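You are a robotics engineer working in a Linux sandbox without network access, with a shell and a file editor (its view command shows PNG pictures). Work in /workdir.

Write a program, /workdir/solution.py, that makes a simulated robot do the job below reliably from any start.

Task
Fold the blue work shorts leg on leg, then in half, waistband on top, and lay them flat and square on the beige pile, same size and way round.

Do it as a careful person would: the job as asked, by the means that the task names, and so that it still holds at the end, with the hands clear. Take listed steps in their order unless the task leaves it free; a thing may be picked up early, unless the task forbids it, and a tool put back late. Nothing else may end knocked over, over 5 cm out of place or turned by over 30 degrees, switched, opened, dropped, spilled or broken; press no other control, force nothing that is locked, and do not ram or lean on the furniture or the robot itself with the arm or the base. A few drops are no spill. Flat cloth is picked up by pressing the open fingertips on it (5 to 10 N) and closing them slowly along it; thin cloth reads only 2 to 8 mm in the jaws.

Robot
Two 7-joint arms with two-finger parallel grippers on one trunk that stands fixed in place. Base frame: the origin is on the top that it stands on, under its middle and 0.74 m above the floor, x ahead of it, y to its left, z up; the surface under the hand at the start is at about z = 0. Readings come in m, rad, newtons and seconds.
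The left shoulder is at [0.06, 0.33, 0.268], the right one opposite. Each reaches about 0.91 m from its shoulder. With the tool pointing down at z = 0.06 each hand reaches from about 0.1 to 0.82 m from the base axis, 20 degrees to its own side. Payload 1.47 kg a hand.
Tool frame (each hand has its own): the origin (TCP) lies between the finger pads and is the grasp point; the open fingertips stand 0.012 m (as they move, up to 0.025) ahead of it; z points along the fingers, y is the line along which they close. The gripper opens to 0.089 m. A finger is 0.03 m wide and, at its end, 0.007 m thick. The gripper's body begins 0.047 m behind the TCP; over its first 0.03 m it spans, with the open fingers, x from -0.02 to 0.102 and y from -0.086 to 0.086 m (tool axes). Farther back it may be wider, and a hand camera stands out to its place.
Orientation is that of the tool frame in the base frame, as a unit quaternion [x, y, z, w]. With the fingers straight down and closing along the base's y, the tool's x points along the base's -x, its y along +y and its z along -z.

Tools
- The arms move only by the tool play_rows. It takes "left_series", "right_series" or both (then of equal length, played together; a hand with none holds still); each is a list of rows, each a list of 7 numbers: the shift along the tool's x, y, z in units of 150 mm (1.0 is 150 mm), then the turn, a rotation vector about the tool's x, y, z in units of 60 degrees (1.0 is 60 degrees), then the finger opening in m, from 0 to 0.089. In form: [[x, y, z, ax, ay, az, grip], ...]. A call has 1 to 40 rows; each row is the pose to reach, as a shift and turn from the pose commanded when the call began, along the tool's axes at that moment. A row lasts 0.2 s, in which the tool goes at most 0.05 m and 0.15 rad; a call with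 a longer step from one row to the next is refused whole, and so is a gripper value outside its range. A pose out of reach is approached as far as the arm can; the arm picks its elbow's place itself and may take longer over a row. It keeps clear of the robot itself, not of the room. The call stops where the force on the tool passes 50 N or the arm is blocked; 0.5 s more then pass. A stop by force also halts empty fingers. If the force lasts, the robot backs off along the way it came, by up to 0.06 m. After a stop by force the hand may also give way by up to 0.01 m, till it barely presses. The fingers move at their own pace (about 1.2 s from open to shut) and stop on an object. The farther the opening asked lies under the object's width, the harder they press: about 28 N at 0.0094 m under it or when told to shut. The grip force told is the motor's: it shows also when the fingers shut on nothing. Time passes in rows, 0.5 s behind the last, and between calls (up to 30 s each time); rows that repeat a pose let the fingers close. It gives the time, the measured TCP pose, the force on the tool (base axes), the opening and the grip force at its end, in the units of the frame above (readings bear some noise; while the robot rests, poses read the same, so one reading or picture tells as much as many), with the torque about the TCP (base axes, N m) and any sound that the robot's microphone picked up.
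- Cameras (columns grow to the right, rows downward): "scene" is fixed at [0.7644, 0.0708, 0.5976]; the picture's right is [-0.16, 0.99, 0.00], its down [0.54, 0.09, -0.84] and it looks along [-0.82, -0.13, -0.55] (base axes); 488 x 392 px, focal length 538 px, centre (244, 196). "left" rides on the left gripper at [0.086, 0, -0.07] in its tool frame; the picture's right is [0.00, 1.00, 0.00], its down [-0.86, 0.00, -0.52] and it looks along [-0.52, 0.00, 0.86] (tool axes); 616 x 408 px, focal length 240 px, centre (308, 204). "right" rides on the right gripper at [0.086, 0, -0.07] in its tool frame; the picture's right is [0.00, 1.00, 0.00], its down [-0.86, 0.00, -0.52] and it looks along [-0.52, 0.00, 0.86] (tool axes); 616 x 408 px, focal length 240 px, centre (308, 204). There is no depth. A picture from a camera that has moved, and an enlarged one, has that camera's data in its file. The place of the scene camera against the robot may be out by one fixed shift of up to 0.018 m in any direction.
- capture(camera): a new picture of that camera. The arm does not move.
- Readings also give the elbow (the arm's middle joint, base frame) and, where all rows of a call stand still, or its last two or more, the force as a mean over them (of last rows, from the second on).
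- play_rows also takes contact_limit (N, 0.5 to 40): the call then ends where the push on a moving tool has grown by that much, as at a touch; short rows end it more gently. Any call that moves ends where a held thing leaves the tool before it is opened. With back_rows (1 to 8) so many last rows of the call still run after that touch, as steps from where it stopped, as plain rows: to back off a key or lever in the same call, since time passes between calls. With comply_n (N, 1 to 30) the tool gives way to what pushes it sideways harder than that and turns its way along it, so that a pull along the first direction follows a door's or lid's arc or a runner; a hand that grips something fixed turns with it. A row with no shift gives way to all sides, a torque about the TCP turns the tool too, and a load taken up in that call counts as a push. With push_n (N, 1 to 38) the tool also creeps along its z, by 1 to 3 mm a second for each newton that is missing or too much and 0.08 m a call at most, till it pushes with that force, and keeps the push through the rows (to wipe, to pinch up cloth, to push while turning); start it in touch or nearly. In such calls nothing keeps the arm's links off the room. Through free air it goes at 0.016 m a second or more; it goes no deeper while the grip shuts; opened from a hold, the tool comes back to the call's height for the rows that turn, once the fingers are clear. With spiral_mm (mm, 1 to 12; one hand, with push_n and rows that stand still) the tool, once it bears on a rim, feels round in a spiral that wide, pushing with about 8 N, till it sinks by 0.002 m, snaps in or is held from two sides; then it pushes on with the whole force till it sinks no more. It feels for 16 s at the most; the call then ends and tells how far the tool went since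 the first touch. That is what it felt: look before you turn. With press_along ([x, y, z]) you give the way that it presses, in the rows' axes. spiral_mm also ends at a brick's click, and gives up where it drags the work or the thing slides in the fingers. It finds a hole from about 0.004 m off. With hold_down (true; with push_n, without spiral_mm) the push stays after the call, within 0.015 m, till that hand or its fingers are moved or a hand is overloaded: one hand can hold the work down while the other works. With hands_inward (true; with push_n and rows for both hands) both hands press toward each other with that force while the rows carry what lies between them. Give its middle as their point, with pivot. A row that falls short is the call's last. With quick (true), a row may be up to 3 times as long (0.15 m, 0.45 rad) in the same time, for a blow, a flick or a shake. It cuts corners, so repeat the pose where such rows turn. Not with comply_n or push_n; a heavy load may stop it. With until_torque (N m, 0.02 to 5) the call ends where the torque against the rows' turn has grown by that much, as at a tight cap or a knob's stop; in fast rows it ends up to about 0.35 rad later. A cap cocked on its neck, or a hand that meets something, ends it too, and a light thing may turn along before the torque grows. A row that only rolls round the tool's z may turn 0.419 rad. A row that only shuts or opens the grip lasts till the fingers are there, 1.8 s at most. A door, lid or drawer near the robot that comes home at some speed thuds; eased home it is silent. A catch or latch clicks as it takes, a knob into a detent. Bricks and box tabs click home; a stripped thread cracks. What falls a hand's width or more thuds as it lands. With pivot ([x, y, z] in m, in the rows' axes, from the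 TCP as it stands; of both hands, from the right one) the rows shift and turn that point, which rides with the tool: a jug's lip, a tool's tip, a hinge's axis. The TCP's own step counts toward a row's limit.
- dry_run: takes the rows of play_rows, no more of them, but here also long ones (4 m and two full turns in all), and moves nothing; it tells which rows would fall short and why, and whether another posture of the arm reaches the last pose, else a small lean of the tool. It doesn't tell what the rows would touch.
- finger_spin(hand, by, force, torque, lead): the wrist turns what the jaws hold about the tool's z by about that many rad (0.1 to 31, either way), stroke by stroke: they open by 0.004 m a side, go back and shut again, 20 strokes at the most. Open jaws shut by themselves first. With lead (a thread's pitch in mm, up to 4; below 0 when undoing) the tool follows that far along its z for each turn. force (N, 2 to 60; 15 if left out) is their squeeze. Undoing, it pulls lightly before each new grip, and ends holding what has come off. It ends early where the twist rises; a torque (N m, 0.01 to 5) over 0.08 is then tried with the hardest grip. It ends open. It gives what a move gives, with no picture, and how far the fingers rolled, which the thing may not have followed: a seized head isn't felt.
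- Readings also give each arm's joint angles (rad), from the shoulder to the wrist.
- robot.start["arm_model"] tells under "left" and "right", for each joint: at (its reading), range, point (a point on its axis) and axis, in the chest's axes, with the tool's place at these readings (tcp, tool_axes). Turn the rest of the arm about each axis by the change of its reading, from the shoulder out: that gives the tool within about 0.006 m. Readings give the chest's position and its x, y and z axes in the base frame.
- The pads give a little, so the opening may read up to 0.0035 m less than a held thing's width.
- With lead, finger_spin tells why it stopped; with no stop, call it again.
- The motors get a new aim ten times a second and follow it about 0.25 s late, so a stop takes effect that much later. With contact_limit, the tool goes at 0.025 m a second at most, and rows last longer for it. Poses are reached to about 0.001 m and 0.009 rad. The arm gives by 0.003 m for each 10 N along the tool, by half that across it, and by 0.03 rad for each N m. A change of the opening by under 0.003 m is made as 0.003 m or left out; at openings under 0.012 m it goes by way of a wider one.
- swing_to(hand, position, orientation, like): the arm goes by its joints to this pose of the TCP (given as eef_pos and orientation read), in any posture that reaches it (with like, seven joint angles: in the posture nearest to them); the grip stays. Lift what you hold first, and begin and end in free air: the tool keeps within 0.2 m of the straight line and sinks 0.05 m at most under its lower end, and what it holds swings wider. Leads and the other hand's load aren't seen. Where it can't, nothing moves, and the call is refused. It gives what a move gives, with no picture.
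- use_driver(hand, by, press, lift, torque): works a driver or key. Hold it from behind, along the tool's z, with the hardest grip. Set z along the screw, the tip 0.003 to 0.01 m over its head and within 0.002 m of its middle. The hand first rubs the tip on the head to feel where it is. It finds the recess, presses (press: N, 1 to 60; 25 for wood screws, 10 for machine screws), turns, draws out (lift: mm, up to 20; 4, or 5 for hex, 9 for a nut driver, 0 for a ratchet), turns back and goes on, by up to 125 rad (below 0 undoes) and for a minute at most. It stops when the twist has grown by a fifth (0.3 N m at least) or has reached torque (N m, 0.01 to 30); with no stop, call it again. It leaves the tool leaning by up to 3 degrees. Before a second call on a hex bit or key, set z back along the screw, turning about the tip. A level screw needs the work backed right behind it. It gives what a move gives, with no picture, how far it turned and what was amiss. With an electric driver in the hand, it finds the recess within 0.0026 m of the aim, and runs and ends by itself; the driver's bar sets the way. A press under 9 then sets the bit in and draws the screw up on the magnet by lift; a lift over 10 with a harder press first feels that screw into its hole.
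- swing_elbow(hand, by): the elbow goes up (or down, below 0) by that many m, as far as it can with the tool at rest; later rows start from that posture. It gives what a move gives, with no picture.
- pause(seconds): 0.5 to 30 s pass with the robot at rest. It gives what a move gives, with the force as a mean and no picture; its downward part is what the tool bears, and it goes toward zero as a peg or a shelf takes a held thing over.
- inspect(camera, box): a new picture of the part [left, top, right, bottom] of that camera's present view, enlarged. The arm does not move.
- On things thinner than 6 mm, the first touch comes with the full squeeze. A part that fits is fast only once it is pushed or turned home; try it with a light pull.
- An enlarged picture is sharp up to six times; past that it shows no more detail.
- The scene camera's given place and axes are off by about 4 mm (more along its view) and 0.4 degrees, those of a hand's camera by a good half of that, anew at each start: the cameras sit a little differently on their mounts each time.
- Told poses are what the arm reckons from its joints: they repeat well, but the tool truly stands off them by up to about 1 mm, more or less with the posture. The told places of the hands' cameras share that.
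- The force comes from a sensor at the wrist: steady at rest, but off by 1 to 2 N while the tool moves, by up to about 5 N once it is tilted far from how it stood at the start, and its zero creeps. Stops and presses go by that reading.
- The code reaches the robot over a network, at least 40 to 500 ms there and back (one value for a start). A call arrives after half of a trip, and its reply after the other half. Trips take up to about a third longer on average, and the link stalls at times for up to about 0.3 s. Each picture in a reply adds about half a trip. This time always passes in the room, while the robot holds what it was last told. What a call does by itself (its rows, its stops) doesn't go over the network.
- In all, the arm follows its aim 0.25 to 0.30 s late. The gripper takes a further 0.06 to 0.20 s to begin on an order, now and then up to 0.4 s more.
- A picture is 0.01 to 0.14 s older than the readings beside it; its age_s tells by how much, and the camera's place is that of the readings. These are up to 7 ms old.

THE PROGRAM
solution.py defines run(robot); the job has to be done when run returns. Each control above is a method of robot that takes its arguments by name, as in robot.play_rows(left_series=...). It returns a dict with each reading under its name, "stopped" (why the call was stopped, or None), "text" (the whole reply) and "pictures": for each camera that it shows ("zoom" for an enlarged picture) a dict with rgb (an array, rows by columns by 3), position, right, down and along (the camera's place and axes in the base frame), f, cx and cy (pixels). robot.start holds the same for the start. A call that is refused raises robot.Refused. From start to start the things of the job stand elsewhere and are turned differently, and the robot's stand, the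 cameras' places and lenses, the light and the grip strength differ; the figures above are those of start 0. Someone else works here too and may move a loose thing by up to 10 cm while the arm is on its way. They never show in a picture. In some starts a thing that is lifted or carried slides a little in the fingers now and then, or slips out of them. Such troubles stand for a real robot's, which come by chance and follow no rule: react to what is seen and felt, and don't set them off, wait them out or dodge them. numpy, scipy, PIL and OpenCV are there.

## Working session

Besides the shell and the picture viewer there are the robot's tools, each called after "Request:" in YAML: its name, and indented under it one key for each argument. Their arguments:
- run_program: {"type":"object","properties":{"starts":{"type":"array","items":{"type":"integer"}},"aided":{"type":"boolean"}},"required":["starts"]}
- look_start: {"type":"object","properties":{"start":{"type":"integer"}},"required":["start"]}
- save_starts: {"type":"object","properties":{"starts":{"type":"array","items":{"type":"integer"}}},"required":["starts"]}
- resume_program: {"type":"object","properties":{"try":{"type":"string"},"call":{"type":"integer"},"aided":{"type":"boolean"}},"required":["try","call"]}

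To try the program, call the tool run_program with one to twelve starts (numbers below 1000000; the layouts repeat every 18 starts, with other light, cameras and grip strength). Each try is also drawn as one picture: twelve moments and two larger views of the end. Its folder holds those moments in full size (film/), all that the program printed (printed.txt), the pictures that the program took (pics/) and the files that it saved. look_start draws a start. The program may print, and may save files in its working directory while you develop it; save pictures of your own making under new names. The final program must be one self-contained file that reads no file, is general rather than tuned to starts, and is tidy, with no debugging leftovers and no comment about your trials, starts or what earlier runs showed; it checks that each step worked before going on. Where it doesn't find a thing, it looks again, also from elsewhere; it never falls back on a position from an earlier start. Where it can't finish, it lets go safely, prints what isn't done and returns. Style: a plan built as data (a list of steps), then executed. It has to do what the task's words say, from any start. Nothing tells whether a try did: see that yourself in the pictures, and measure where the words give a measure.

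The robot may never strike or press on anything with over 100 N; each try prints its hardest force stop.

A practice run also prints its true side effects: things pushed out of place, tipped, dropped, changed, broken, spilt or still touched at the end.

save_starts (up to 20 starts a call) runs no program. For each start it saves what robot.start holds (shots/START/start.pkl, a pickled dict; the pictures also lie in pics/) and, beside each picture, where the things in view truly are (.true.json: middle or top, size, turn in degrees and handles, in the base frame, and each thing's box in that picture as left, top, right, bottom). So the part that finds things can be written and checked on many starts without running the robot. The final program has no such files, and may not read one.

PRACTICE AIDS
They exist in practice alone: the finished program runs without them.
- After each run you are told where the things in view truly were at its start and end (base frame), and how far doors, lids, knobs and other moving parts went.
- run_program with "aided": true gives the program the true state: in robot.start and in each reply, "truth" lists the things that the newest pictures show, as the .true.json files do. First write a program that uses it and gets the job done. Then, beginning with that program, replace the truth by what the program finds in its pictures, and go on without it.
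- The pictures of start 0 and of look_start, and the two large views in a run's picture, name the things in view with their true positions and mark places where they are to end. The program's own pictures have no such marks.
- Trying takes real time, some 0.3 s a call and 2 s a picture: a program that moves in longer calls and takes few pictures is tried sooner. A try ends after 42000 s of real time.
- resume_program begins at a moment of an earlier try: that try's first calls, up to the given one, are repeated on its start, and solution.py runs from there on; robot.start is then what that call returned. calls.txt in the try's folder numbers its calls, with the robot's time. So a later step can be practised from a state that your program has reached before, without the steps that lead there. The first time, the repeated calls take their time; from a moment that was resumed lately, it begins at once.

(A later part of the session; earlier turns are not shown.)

View /tmp/m.png

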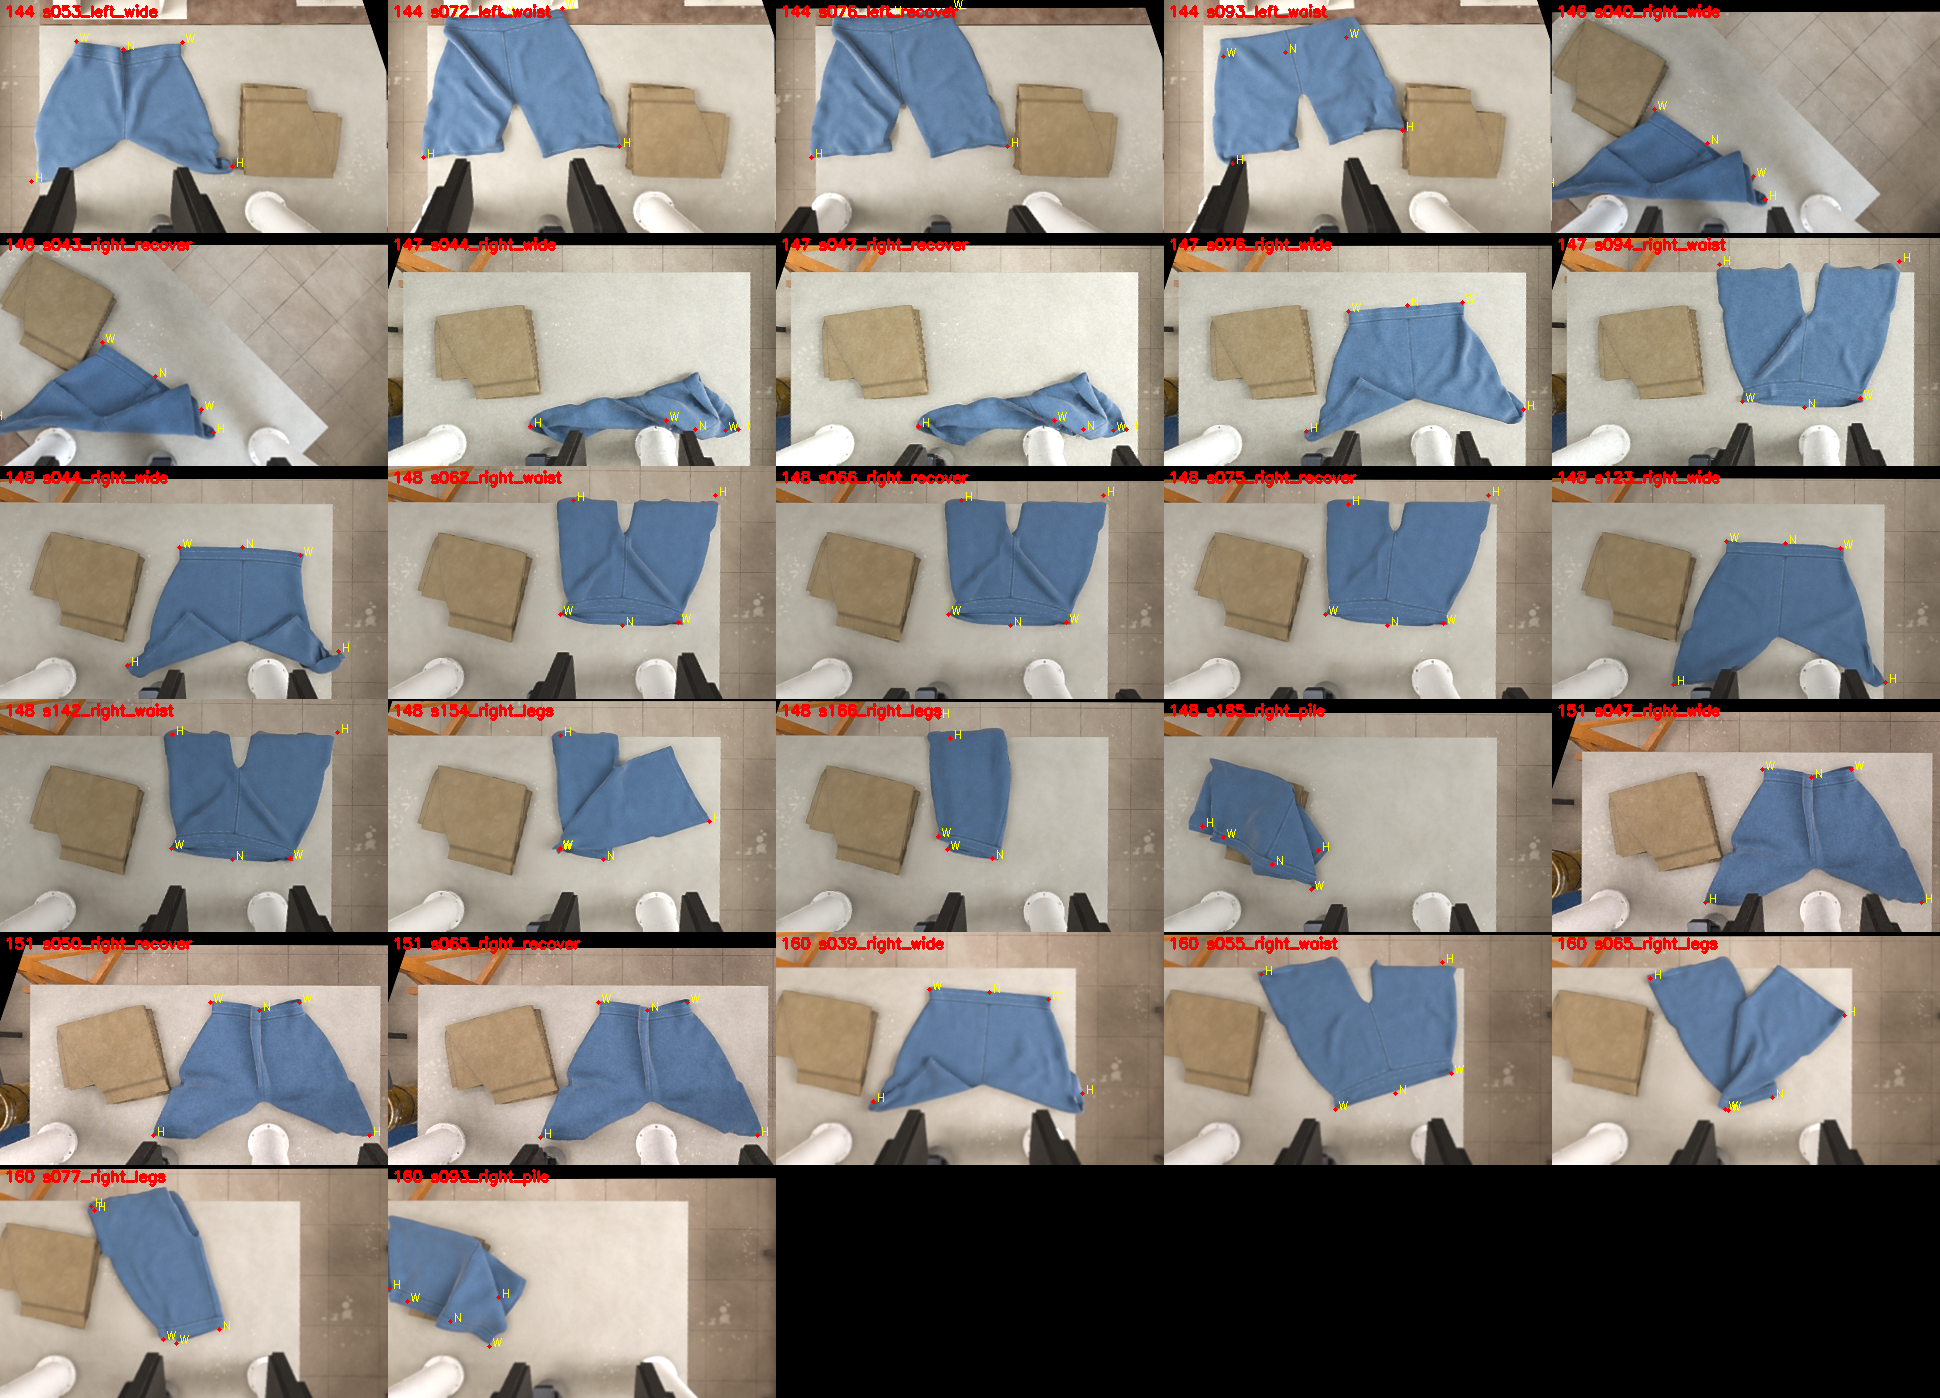

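```bash
cd /workdir; ls; ls runs; wc -l dev/*.py; cat dev/core.py
```

```text
dev
pics
runs
shots
solution.py
start0
002_start1
003_start3
004_start3
005_start3
006_start0
006_start14
006_start3
007_start3
008_start0
008_start1
008_start10
008_start11
008_start14
008_start2
008_start4
008_start5
008_start6
008_start7
008_start8
008_start9
009_start1
009_start10
009_start16
009_start3
009_start4
009_start5
010_start1
010_start19
010_start37
010_start55
010_start73
010_start91
011_start110
011_start21
011_start43
011_start55
011_start76
011_start90
012_start126
012_start127
012_start129
012_start130
012_start133
012_start140
013_start144
013_start146
013_start147
013_start148
013_start151
013_start160
  152 dev/base.py
  245 dev/core.py
   35 dev/dbg.py
   21 dev/exp.py
  571 dev/job.py
   69 dev/kin.py
   30 dev/live.py
   57 dev/mockrun.py
   18 dev/mont.py
  111 dev/prim.py
  194 dev/see.py
   27 dev/tops.py
    1 dev/variants.py
   27 dev/zoom.py
 1558 total
import math
from contextlib import suppress

import cv2
import numpy as np
from scipy import ndimage as ndi
from scipy.optimize import least_squares
from scipy.spatial.transform import Rotation as Rot

HANDS = ("left", "right")
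OTHER = {"left": "right", "right": "left"}
SIDE = {"left": 1.0, "right": -1.0}
OPEN = 0.089
DOWN = np.diag([-1.0, 1.0, -1.0])
MAST = np.array([-0.02, 0.0])
HEADROOM = 0.6


class Trouble(Exception):
    """A step did not work out."""


def unit(v):
    v = np.asarray(v, float)
    return v / max(np.linalg.norm(v), 1e-9)


def wrap(angle):
    return (angle + math.pi) % (2 * math.pi) - math.pi


def heading(v):
    return math.atan2(v[1], v[0])


def toward(angle):
    return np.array([math.cos(angle), math.sin(angle)])


def left_of(v):
    return np.array([-v[1], v[0]])


def matrix(pose):
    """Tool axes of a pose [x, y, z, lean_x, lean_y, yaw].

    The fingers point down, leant by |lean| toward (lean_x, lean_y); yaw is the heading of the camera's side."""
    swing = Rot.from_rotvec([pose[4], -pose[3], 0.0])
    return (swing * Rot.from_rotvec([0.0, 0.0, pose[5] + math.pi])).as_matrix() @ DOWN


def as_pose(position, axes, near_yaw):
    z = axes[:, 2]
    lean = unit(z[:2]) * math.acos(np.clip(-z[2], -1, 1))
    x = Rot.from_rotvec([-lean[1], lean[0], 0.0]).apply(axes[:, 0])
    return np.r_[position, lean, near_yaw + wrap(heading(x) - near_yaw)]


class Arm:
    """One arm's kinematics, from the model that the robot gives at the start."""

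    def __init__(self, start, hand):
        model, chest = start["arm_model"][hand], np.array(start["chest position"])
        self.at, self.range = np.array(model["at"]), np.array(model["range"])
        self.points = np.array(model["point"]) + chest
        self.axes = np.array([unit(a) for a in model["axis"]])
        self.tcp = np.array(model["tcp"]) + chest
        self.tool = Rot.from_matrix(np.array(model["tool_axes"]).T).as_matrix()
        self.shoulder = self.points[0]

    def forward(self, q):
        turns = Rot.from_rotvec(self.axes * (q - self.at)[:, None]).as_matrix()
        R, t, points, axes = np.eye(3), np.zeros(3), [], []
        for turn, point, axis in zip(turns, self.points, self.axes):
            points.append(R @ point + t)
            axes.append(R @ axis)
            t = R @ (point - turn @ point) + t
            R = R @ turn
        return R @ self.tcp + t, R @ self.tool, np.array(points), np.array(axes)

    def swivel(self, q):
        """Angle of the elbow round the line from shoulder to wrist: 0 on top, positive to the arm's left."""
        points = self.forward(q)[2]
        line = unit(points[4] - points[0])
        left = unit(np.r_[left_of(line), 0.0])
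        elbow = points[3] - points[0]
        return math.atan2(elbow @ left, elbow @ np.cross(line, left))

    def solve(self, q, pose, swivel=None, rounds=40):
        """Joint angles for a pose, going from q by the least joint motion; also what is left of the error."""
        axes_wanted = matrix(pose)
        for _ in range(rounds):
            tcp, tool, points, axes = self.forward(q)
            error = np.r_[pose[:3] - tcp, 0.3 * Rot.from_matrix(axes_wanted @ tool.T).as_rotvec()]
            J = np.r_[np.cross(axes, tcp - points).T, 0.3 * axes.T]
            if swivel is not None:
                now = self.swivel(q)
                J = np.r_[J, [[0.1 * (self.swivel(q + 1e-3 * e) - now) / 1e-3 for e in np.eye(7)]]]
                error = np.r_[error, 0.1 * (swivel - now)]
            if np.linalg.norm(error) < 5e-4:
                break
            step = J.T @ np.linalg.solve(J @ J.T + 1e-4 * np.eye(len(J)), error)
            q = np.clip(q + step * min(1.0, 0.3 / abs(step).max()), *self.range.T)
        return q, np.linalg.norm(error)

    def links(self, q):
        """Points along the arm from the shoulder to the TCP."""
        tcp, _, p, _ = self.forward(q)
        chain = np.array([p[0], p[2], p[3], p[4], p[6], tcp])
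        return np.concatenate([np.linspace(a, b, 7) for a, b in zip(chain, chain[1:])])

    def bearing(self, point):
        return heading(np.asarray(point)[:2] - self.shoulder[:2])

    def pose(self, point, yaw=None):
        """Fingers down at a point, leant toward or away from the shoulder only as far as reach needs."""
        bearing = self.bearing(point)
        out, up = np.linalg.norm(np.asarray(point)[:2] - self.shoulder[:2]), point[2] - self.shoulder[2]
        leans = np.radians(np.arange(-40, 110, 0.5))
        wrist = np.hypot(out - 0.247 * np.sin(leans) - 0.076 * np.cos(leans),
                         up + 0.247 * np.cos(leans) - 0.076 * np.sin(leans))
        miss = np.maximum(np.maximum(0.175 - wrist, wrist - 0.61), 0)
        lean = leans[np.argmin(1000 * miss + abs(leans))]
        return np.r_[point, lean * toward(bearing), bearing if yaw is None else bearing + wrap(yaw - bearing)]


class Rig:
    """Both arms: paths as lists of poses, grips and pictures."""

    def __init__(self, robot):
        self.robot, self.reading = robot, robot.start
        self.arm = {h: Arm(robot.start, h) for h in HANDS}
        self.grip = {h: OPEN for h in HANDS}
        self.fence = {h: (np.array([0.0, SIDE[h]]), abs(self.arm[h].shoulder[1])) for h in HANDS}
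        self.yaw = {h: self.arm[h].bearing(self.read(h, "eef_pos")) for h in HANDS}

    def read(self, hand, key):
        return np.array(self.reading[f"{hand}_{key}"], float)

    def where(self, hand):
        axes = Rot.from_quat(self.read(hand, "orientation")).as_matrix()
        return as_pose(self.read(hand, "eef_pos"), axes, self.yaw[hand])

    def picture(self, camera):
        return self.robot.capture(camera=camera)["pictures"][camera]

    def play(self, poses, grips=None, **options):
        """Plays one pose a row for each hand named, with the given openings or else with the grips as they are."""
        while True:
            count = min(39, *map(len, poses.values()))
            for hand in poses if grips is None else ():
                count = self.set_elbow(hand, poses[hand][:count])
            series = {}
            for hand, path in poses.items():
                base, widths = self.where(hand), grips[hand] if grips else [self.grip[hand]] * count
                axes = matrix(base)
                series[hand + "_series"] = [
                    [*axes.T @ (p[:3] - base[:3]) / 0.15, *Rot.from_matrix(axes.T @ matrix(p)).as_rotvec() / math.radians(60), width]
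                    for p, width in zip(path, widths)]
                self.yaw[hand], self.grip[hand] = path[count - 1][5], widths[-1]
            self.reading = self.robot.play_rows(**{name: np.array(rows).tolist() for name, rows in series.items()}, **options)
            if self.reading["stopped"]:
                raise Trouble(self.reading["stopped"])
            if count == len(path):
                return
            poses = {h: [(self.where(h) + rest[count]) / 2, *rest[count:]] for h, rest in poses.items()}

    def strain(self, hand, q, path):
        """For each pose of a path followed from q: by how much the arm misses the pose, or comes too near the mast,
        what overhangs the table's end, or a posture in which its elbow may flip over."""
        arm, strains = self.arm[hand], []
        for pose in path:
            q, error = arm.solve(q, pose, rounds=8)
            links, swivel = arm.links(q), arm.swivel(q)
            faults = [error - 0.003, 0.095 - np.linalg.norm(links[:, :2] - MAST, axis=1).min(), 0.05 * (abs(swivel) - 1.3),
                      0.02 * (abs(q[2]) - (2.2 if hand in self.fence else 1.5))]
            if hand in self.fence:
                normal, limit = self.fence[hand]
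                room = np.hypot(np.maximum(limit - links[:, :2] @ normal, 0), np.maximum(HEADROOM - links[:, 2], 0))
                faults += [3 * (0.07 - room.min()), 0.1 * (SIDE[hand] * swivel + 0.12), 0.15 * (q[1] + 0.32)]
            strains.append(np.maximum(faults, 0).sum())
        return np.array(strains)

    def set_elbow(self, hand, path):
        """Raises or lowers the elbow if the path needs it; gives the number of rows for which that will do."""
        arm, q, here = self.arm[hand], self.read(hand, "joint angles"), self.where(hand)
        strains, postures = [self.strain(hand, q, [here, *path])], [q]
        if strains[0].max() < 0.008:
            return len(path)
        for swivel in np.sign(arm.swivel(q)) * np.array([0.5, 0.3, 0.7, 0.15, 0.03, 0.9, 1.1]):
            postures.append(arm.solve(q, here, swivel)[0])
            strains.append(self.strain(hand, postures[-1], [here, *path]))
        strains = np.array(strains)
        excess = np.c_[strains - strains[:, 0].min(), np.ones(len(strains))] > 0.015
        rows = excess.argmax(1) - 1
        best = np.argmax(rows - strains.sum(1) + 0.05 * (np.arange(len(rows)) == 0))
        rise = arm.forward(postures[best])[2][3, 2] - arm.forward(q)[2][3, 2]
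        if abs(rise) > 0.004:
            self.reading = self.robot.swing_elbow(hand=hand, by=float(rise))
        return max(rows[best], min(5, len(path)))

    def move(self, ways, speed=0.2, ease=False, **options):
        """Goes through the given poses (as many for each hand) at up to speed m/s."""
        knots = {h: np.array([self.where(h), *way]) for h, way in ways.items()}
        steps = [np.diff(k, axis=0) for k in knots.values()]
        length = np.max([np.maximum(np.linalg.norm(s[:, :3], axis=1), np.linalg.norm(s[:, 3:], axis=1) / 3.1)
                         for s in steps], axis=0)
        rows = np.maximum(length / (0.2 * speed), 1e-3)
        marks = np.r_[0, np.cumsum(rows if ease else np.ceil(rows))]
        if ease:
            count = math.ceil(marks[-1]) + 2
            pace = np.minimum(np.minimum(np.arange(1, count + 1), np.arange(count, 0, -1)), 3.0)
            ticks = np.cumsum(pace) / pace.sum() * marks[-1]
        else:
            ticks = np.arange(1, marks[-1] + 1)
        if speed > 0.22:
            options["quick"] = True
        self.play({h: np.array([np.interp(ticks, marks, column) for column in k.T]).T for h, k in knots.items()}, **options)

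    def set_grips(self, widths):
        self.play({h: [self.where(h)] for h in widths}, {h: [w] for h, w in widths.items()})

    def swing(self, hand, pose, swivel=None):
        """Goes to a pose by the joints, into the upright posture with the elbow at the given swivel."""
        arm = self.arm[hand]
        if swivel is None:
            swivel = -0.58 * SIDE[hand] if hand in self.fence else 0.0
        seed = np.array([-SIDE[hand] * arm.bearing(pose), -0.2, 0.0, 2.1, 0.0, 1.2, 0.0])
        q = arm.solve(seed, arm.pose(pose[:3]), 0.0)[0]
        for share in (0.33, 0.67, 1.0):
            q = arm.solve(q, share * pose + (1 - share) * arm.pose(pose[:3]), share * swivel)[0]
        self.reading = self.robot.swing_to(hand=hand, position=pose[:3].tolist(), like=q.tolist(),
                                           orientation=Rot.from_matrix(matrix(pose)).as_quat().tolist())
        self.yaw[hand] = pose[5]

    def swing_both(self, goals):
        """Swings the hands to their poses one after the other, and goes straight where no such way is found."""
        waiting = {h: p for h, p in goals.items() if np.linalg.norm(p - self.where(h)) > 0.03}
        for hand in 2 * list(waiting):
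            if hand in waiting:
                with suppress(self.robot.Refused):
                    self.swing(hand, waiting[hand])
                    del waiting[hand]
        if waiting:
            self.move({h: [p] for h, p in waiting.items()}, 0.3)
```

```bash
cd /workdir; cat dev/see.py
```

```text
from core import *

CELL = 0.0025
GRID = np.stack(np.meshgrid(np.arange(-0.2, 0.9, CELL), np.arange(-0.9, 0.9, CELL), indexing="ij"), -1)
PILE_TOP = 0.032
SEAM = np.array([(0, 0.187), (0.04, 0.187), (0.10, 0.217), (0.16, 0.244), (0.22, 0.263), (0.28, 0.275), (0.465, 0.295)])
LENGTH, CROTCH, FOLD = 0.47, 0.29, 0.267
HIPS = np.r_[SEAM[4::-1], SEAM[:5] * [1, -1]]
STRIP = np.r_[SEAM[5::-1], [(0, 0), (CROTCH - 0.03, 0)]]
FOLDED = np.array([(0, 0), (FOLD, 0), (FOLD, 0.275), (0.075, 0.29), (0.075, 0.205), (0.04, 0.187), (0, 0.187), (0, 0)])
POSTS = [((0.06, 0.33), 0.07), ((0.06, -0.33), 0.07), (MAST, 0.05)]


def project(picture, points):
    offset = points - np.array(picture["position"])
    depth = np.maximum(offset @ np.array(picture["along"]), 1e-3)
    return np.stack([picture["cx"] - 0.5 + picture["f"] * (offset @ np.array(picture["right"])) / depth,
                     picture["cy"] - 0.5 + picture["f"] * (offset @ np.array(picture["down"])) / depth], -1)


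def colours(picture):
    """Warmth (log of red over blue, which shade hardly changes) and brightness of each pixel."""
    rgb = cv2.GaussianBlur(np.asarray(picture["rgb"], np.float32), (0, 0), 0.7) + 4
    return np.log(rgb[..., 0] / rgb[..., 2]), rgb.max(-1)


def from_above(picture, image, height):
    """An image resampled on GRID in the level plane at that height; NaN where it is not in view."""
    pixels = project(picture, np.dstack([GRID, np.full(GRID.shape[:2], height)])).astype(np.float32)
    return cv2.remap(image.astype(np.float32), pixels, None, cv2.INTER_LINEAR, borderValue=math.nan)


def table_tone(picture):
    """Warmth and brightness of the bare table: the commonest bright tone just in front of the robot."""
    near = (abs(GRID[..., 0] - 0.33) < 0.2) & (abs(GRID[..., 1]) < 0.42)
    warmth, light = (from_above(picture, image, 0.0)[near] for image in colours(picture))
    bright = light > 0.7 * np.nanpercentile(light, 90)
    counts, edges = np.histogram(warmth[bright], np.arange(-0.35, 0.35, 0.005))
    tone = edges[np.argmax(ndi.gaussian_filter1d(counts.astype(float), 2))] + 0.0025
    return tone, np.median(light[bright & (abs(warmth - tone) < 0.03)])


def blueness(picture, tone):
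    """1 on blue cloth and 0 elsewhere."""
    warmth, light = colours(picture)
    core = ndi.binary_opening((warmth < tone[0] - 0.42) & (light > 0.1 * tone[1]), np.ones((2, 2)))
    return ndi.binary_dilation(core, iterations=2) & (warmth < tone[0] - 0.25)


def area(mask):
    return mask.sum() * CELL ** 2


def largest(mask):
    labels, count = ndi.label(mask)
    return labels == 1 + np.argmax(np.bincount(labels.ravel())[1:]) if count else mask


def silhouette(picture, tone):
    """For each pixel: 1 on the hanging cloth, -1 beside it, and 0 where the camera's own fingers may hide it."""
    warmth, light = colours(picture)
    blue = ndi.binary_opening(ndi.binary_closing(warmth < tone[0] - 0.25, iterations=1), iterations=2)
    blue = ndi.binary_propagation(ndi.binary_opening(blue & (warmth < tone[0] - 0.42), iterations=4), mask=blue)
    blue = ndi.binary_dilation(ndi.binary_fill_holes(ndi.binary_closing(blue, iterations=3)), iterations=2)
    hidden = light < 0.35 * tone[1]
    hidden[:int(picture["cy"] + 0.08 * picture["f"])] = False
    hidden = ndi.binary_dilation(ndi.binary_opening(hidden & ~blue, iterations=2), iterations=5)
    return np.where(blue, 1, np.where(hidden, 0, -1))


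class Box:
    """A rectangle on the table plane: its middle, its first axis and its size along and across that axis."""

    def __init__(self, middle, axis, size):
        self.middle, self.axis, self.size = np.array(middle), np.array(axis), np.array(size)

    def local(self, points):
        return (np.asarray(points)[..., :2] - self.middle) @ np.array([self.axis, left_of(self.axis)]).T

    def inside(self, points):
        """How far points are inside the rectangle (negative outside)."""
        return (self.size / 2 - abs(self.local(points))).min(-1)


def find_table(pictures, tones):
    """The rectangle along whose sides the table's tone ends most sharply."""
    step, reach = 0.0075, 1.05
    bins = np.arange(-reach, reach, step)
    views = []
    for hand, picture in pictures.items():
        warmth, light = (ndi.gaussian_filter(from_above(picture, image, 0.0), 1.5) for image in colours(picture))
        warmth, light = warmth - tones[hand][0], np.log(light / tones[hand][1])
        views.append((warmth / 0.04 - light / 0.2, (abs(warmth) < 0.1) & (light > -0.6) & (SIDE[hand] * GRID[..., 1] > 0)))
    best = (-np.inf, None)
    for angle in np.radians(np.arange(-45, 45, 1.0)):
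        axes = np.array([toward(angle), left_of(toward(angle))])
        cells = ((np.stack(np.meshgrid(bins, bins, indexing="ij"), -1) @ axes - GRID[0, 0]) / CELL).astype(np.float32)
        edges = np.zeros((2, 2, len(bins), len(bins)))
        for floorness, tablelike in views:
            f, ok = (cv2.remap(m.astype(np.float32), cells[..., 1], cells[..., 0], cv2.INTER_NEAREST) for m in (floorness, tablelike))
            for k in (0, 1):
                for end, out in enumerate((-1, 1)):
                    rise = np.nan_to_num(np.roll(f, -out, k) - np.roll(f, out, k))
                    edge = np.clip(rise - 0.3, 0, 1) * np.roll(ok, out, k) * np.roll(ok, 4 * out, k) * np.roll(ok, 8 * out, k)
                    edges[k, end] += edge.T if k else edge
        seed = np.searchsorted(bins, axes @ [0.25, 0.0])
        spans = [[c - 25, c + 25] for c in seed]
        scores = np.zeros((2, 2))
        for k in (0, 1, 0, 1):
            lines = edges[k][..., slice(*spans[1 - k])].sum(-1)
            spans[k] = [np.argmax(lines[0, :seed[k] - 20]), seed[k] + 20 + np.argmax(lines[1, seed[k] + 20:])]
            scores[k] = lines[[0, 1], spans[k]]
        if scores.sum() > best[0]:
            ends = bins[np.array(spans)]
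            best = (scores.sum(), Box(ends.mean(1) @ axes, axes[0], ends[:, 1] - ends[:, 0]))
    return best[1]


def cloth_mask(picture, tone, table, height):
    mask = (from_above(picture, blueness(picture, tone), height) > 0.5) & (table.inside(GRID) > 0.004)
    return ndi.binary_fill_holes(largest(mask))


def pile_mask(picture, tone, table):
    warmth, light = (from_above(picture, image, PILE_TOP - 0.006) for image in colours(picture))
    mask = (warmth > tone[0] + 0.17) & (light > 0.25 * tone[1]) & (table.inside(GRID) > 0.01)
    return ndi.binary_fill_holes(largest(ndi.binary_opening(mask, iterations=3)))


def depth_map(mask):
    """How far each cell of GRID is inside a mask (negative outside)."""
    return CELL * np.where(mask, ndi.distance_transform_edt(mask) - 0.5, 0.5 - ndi.distance_transform_edt(~mask))


def lookup(image, points):
    return ndi.map_coordinates(image, np.moveaxis((points - GRID[0, 0]) / CELL, -1, 0), order=1, mode="nearest")


def trace(corners, step=0.015):
    """Evenly spaced points along a polyline."""
    corners = np.asarray(corners, float)
    marks = np.r_[0, np.cumsum(np.linalg.norm(np.diff(corners, axis=0), axis=1))]
    ticks = np.linspace(0, marks[-1], round(marks[-1] / step) + 1)
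    return np.array([np.interp(ticks, marks, column) for column in corners.T]).T


def fill(polygon, step=0.025):
    """Evenly spaced points inside a polygon."""
    low, high = polygon.min(0), polygon.max(0)
    points = np.stack(np.meshgrid(*(np.arange(a + step / 2, b, step) for a, b in zip(low, high))), -1).reshape(-1, 2)
    return points[[cv2.pointPolygonTest(polygon.astype(np.float32), tuple(map(float, p)), False) >= 0 for p in points]]


class Frame:
    """Where a pair of shorts lies: the middle of the waist edge, the way to the hems, and to which side of that
    way (+1: left) the second coordinate counts."""

    def __init__(self, origin, angle, side=1.0):
        self.origin, self.angle, self.side = np.asarray(origin, float), angle, side
        self.axis = toward(angle)
        self.across = side * left_of(self.axis)

    def at(self, local):
        return self.origin + np.asarray(local) @ np.array([self.axis, self.across])

    def local(self, points):
        return (np.asarray(points)[..., :2] - self.origin) @ np.array([self.axis, self.across]).T


def fit_outline(mask, outline, sides=(1.0,), near=None):
    """The Frame in which an outline best follows the rim of a mask, and the mean distance between the two."""
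    if mask.sum() < 100:
        return None, np.inf
    depth, line, body = depth_map(mask), trace(outline), fill(outline, 0.06)

    def misfits(frame):
        return np.r_[lookup(depth, frame.at(line)), np.minimum(lookup(depth, frame.at(body)), 0)]

    origins = GRID[(depth > 0) & (depth < CELL)][::3, None]
    angles = np.radians(np.arange(0, 360, 6))
    if near:
        origins = origins[np.argsort(np.linalg.norm(origins[:, 0] - near.origin, axis=1))[:30]]
        angles = near.angle + np.radians(np.arange(-18, 19, 6))
    guesses = []
    for side in sides:
        for angle in angles:
            turned = Frame(np.zeros(2), angle, side)
            costs = (np.minimum(abs(lookup(depth, origins + turned.at(line[::2]))), 0.03).mean(1)
                     + np.clip(-lookup(depth, origins + turned.at(body)), 0, 0.03).mean(1))
            guesses.append((costs.min(), np.r_[origins[costs.argmin(), 0], angle], side))
    _, guess, side = min(guesses, key=lambda g: g[0])
    x = least_squares(lambda x: misfits(Frame(x[:2], x[2], side)), guess, loss="soft_l1", f_scale=0.004, x_scale=[1, 1, 5]).x
    frame = Frame(x[:2], wrap(x[2]), side)
    return frame, abs(misfits(frame)).sum() / len(line)
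```

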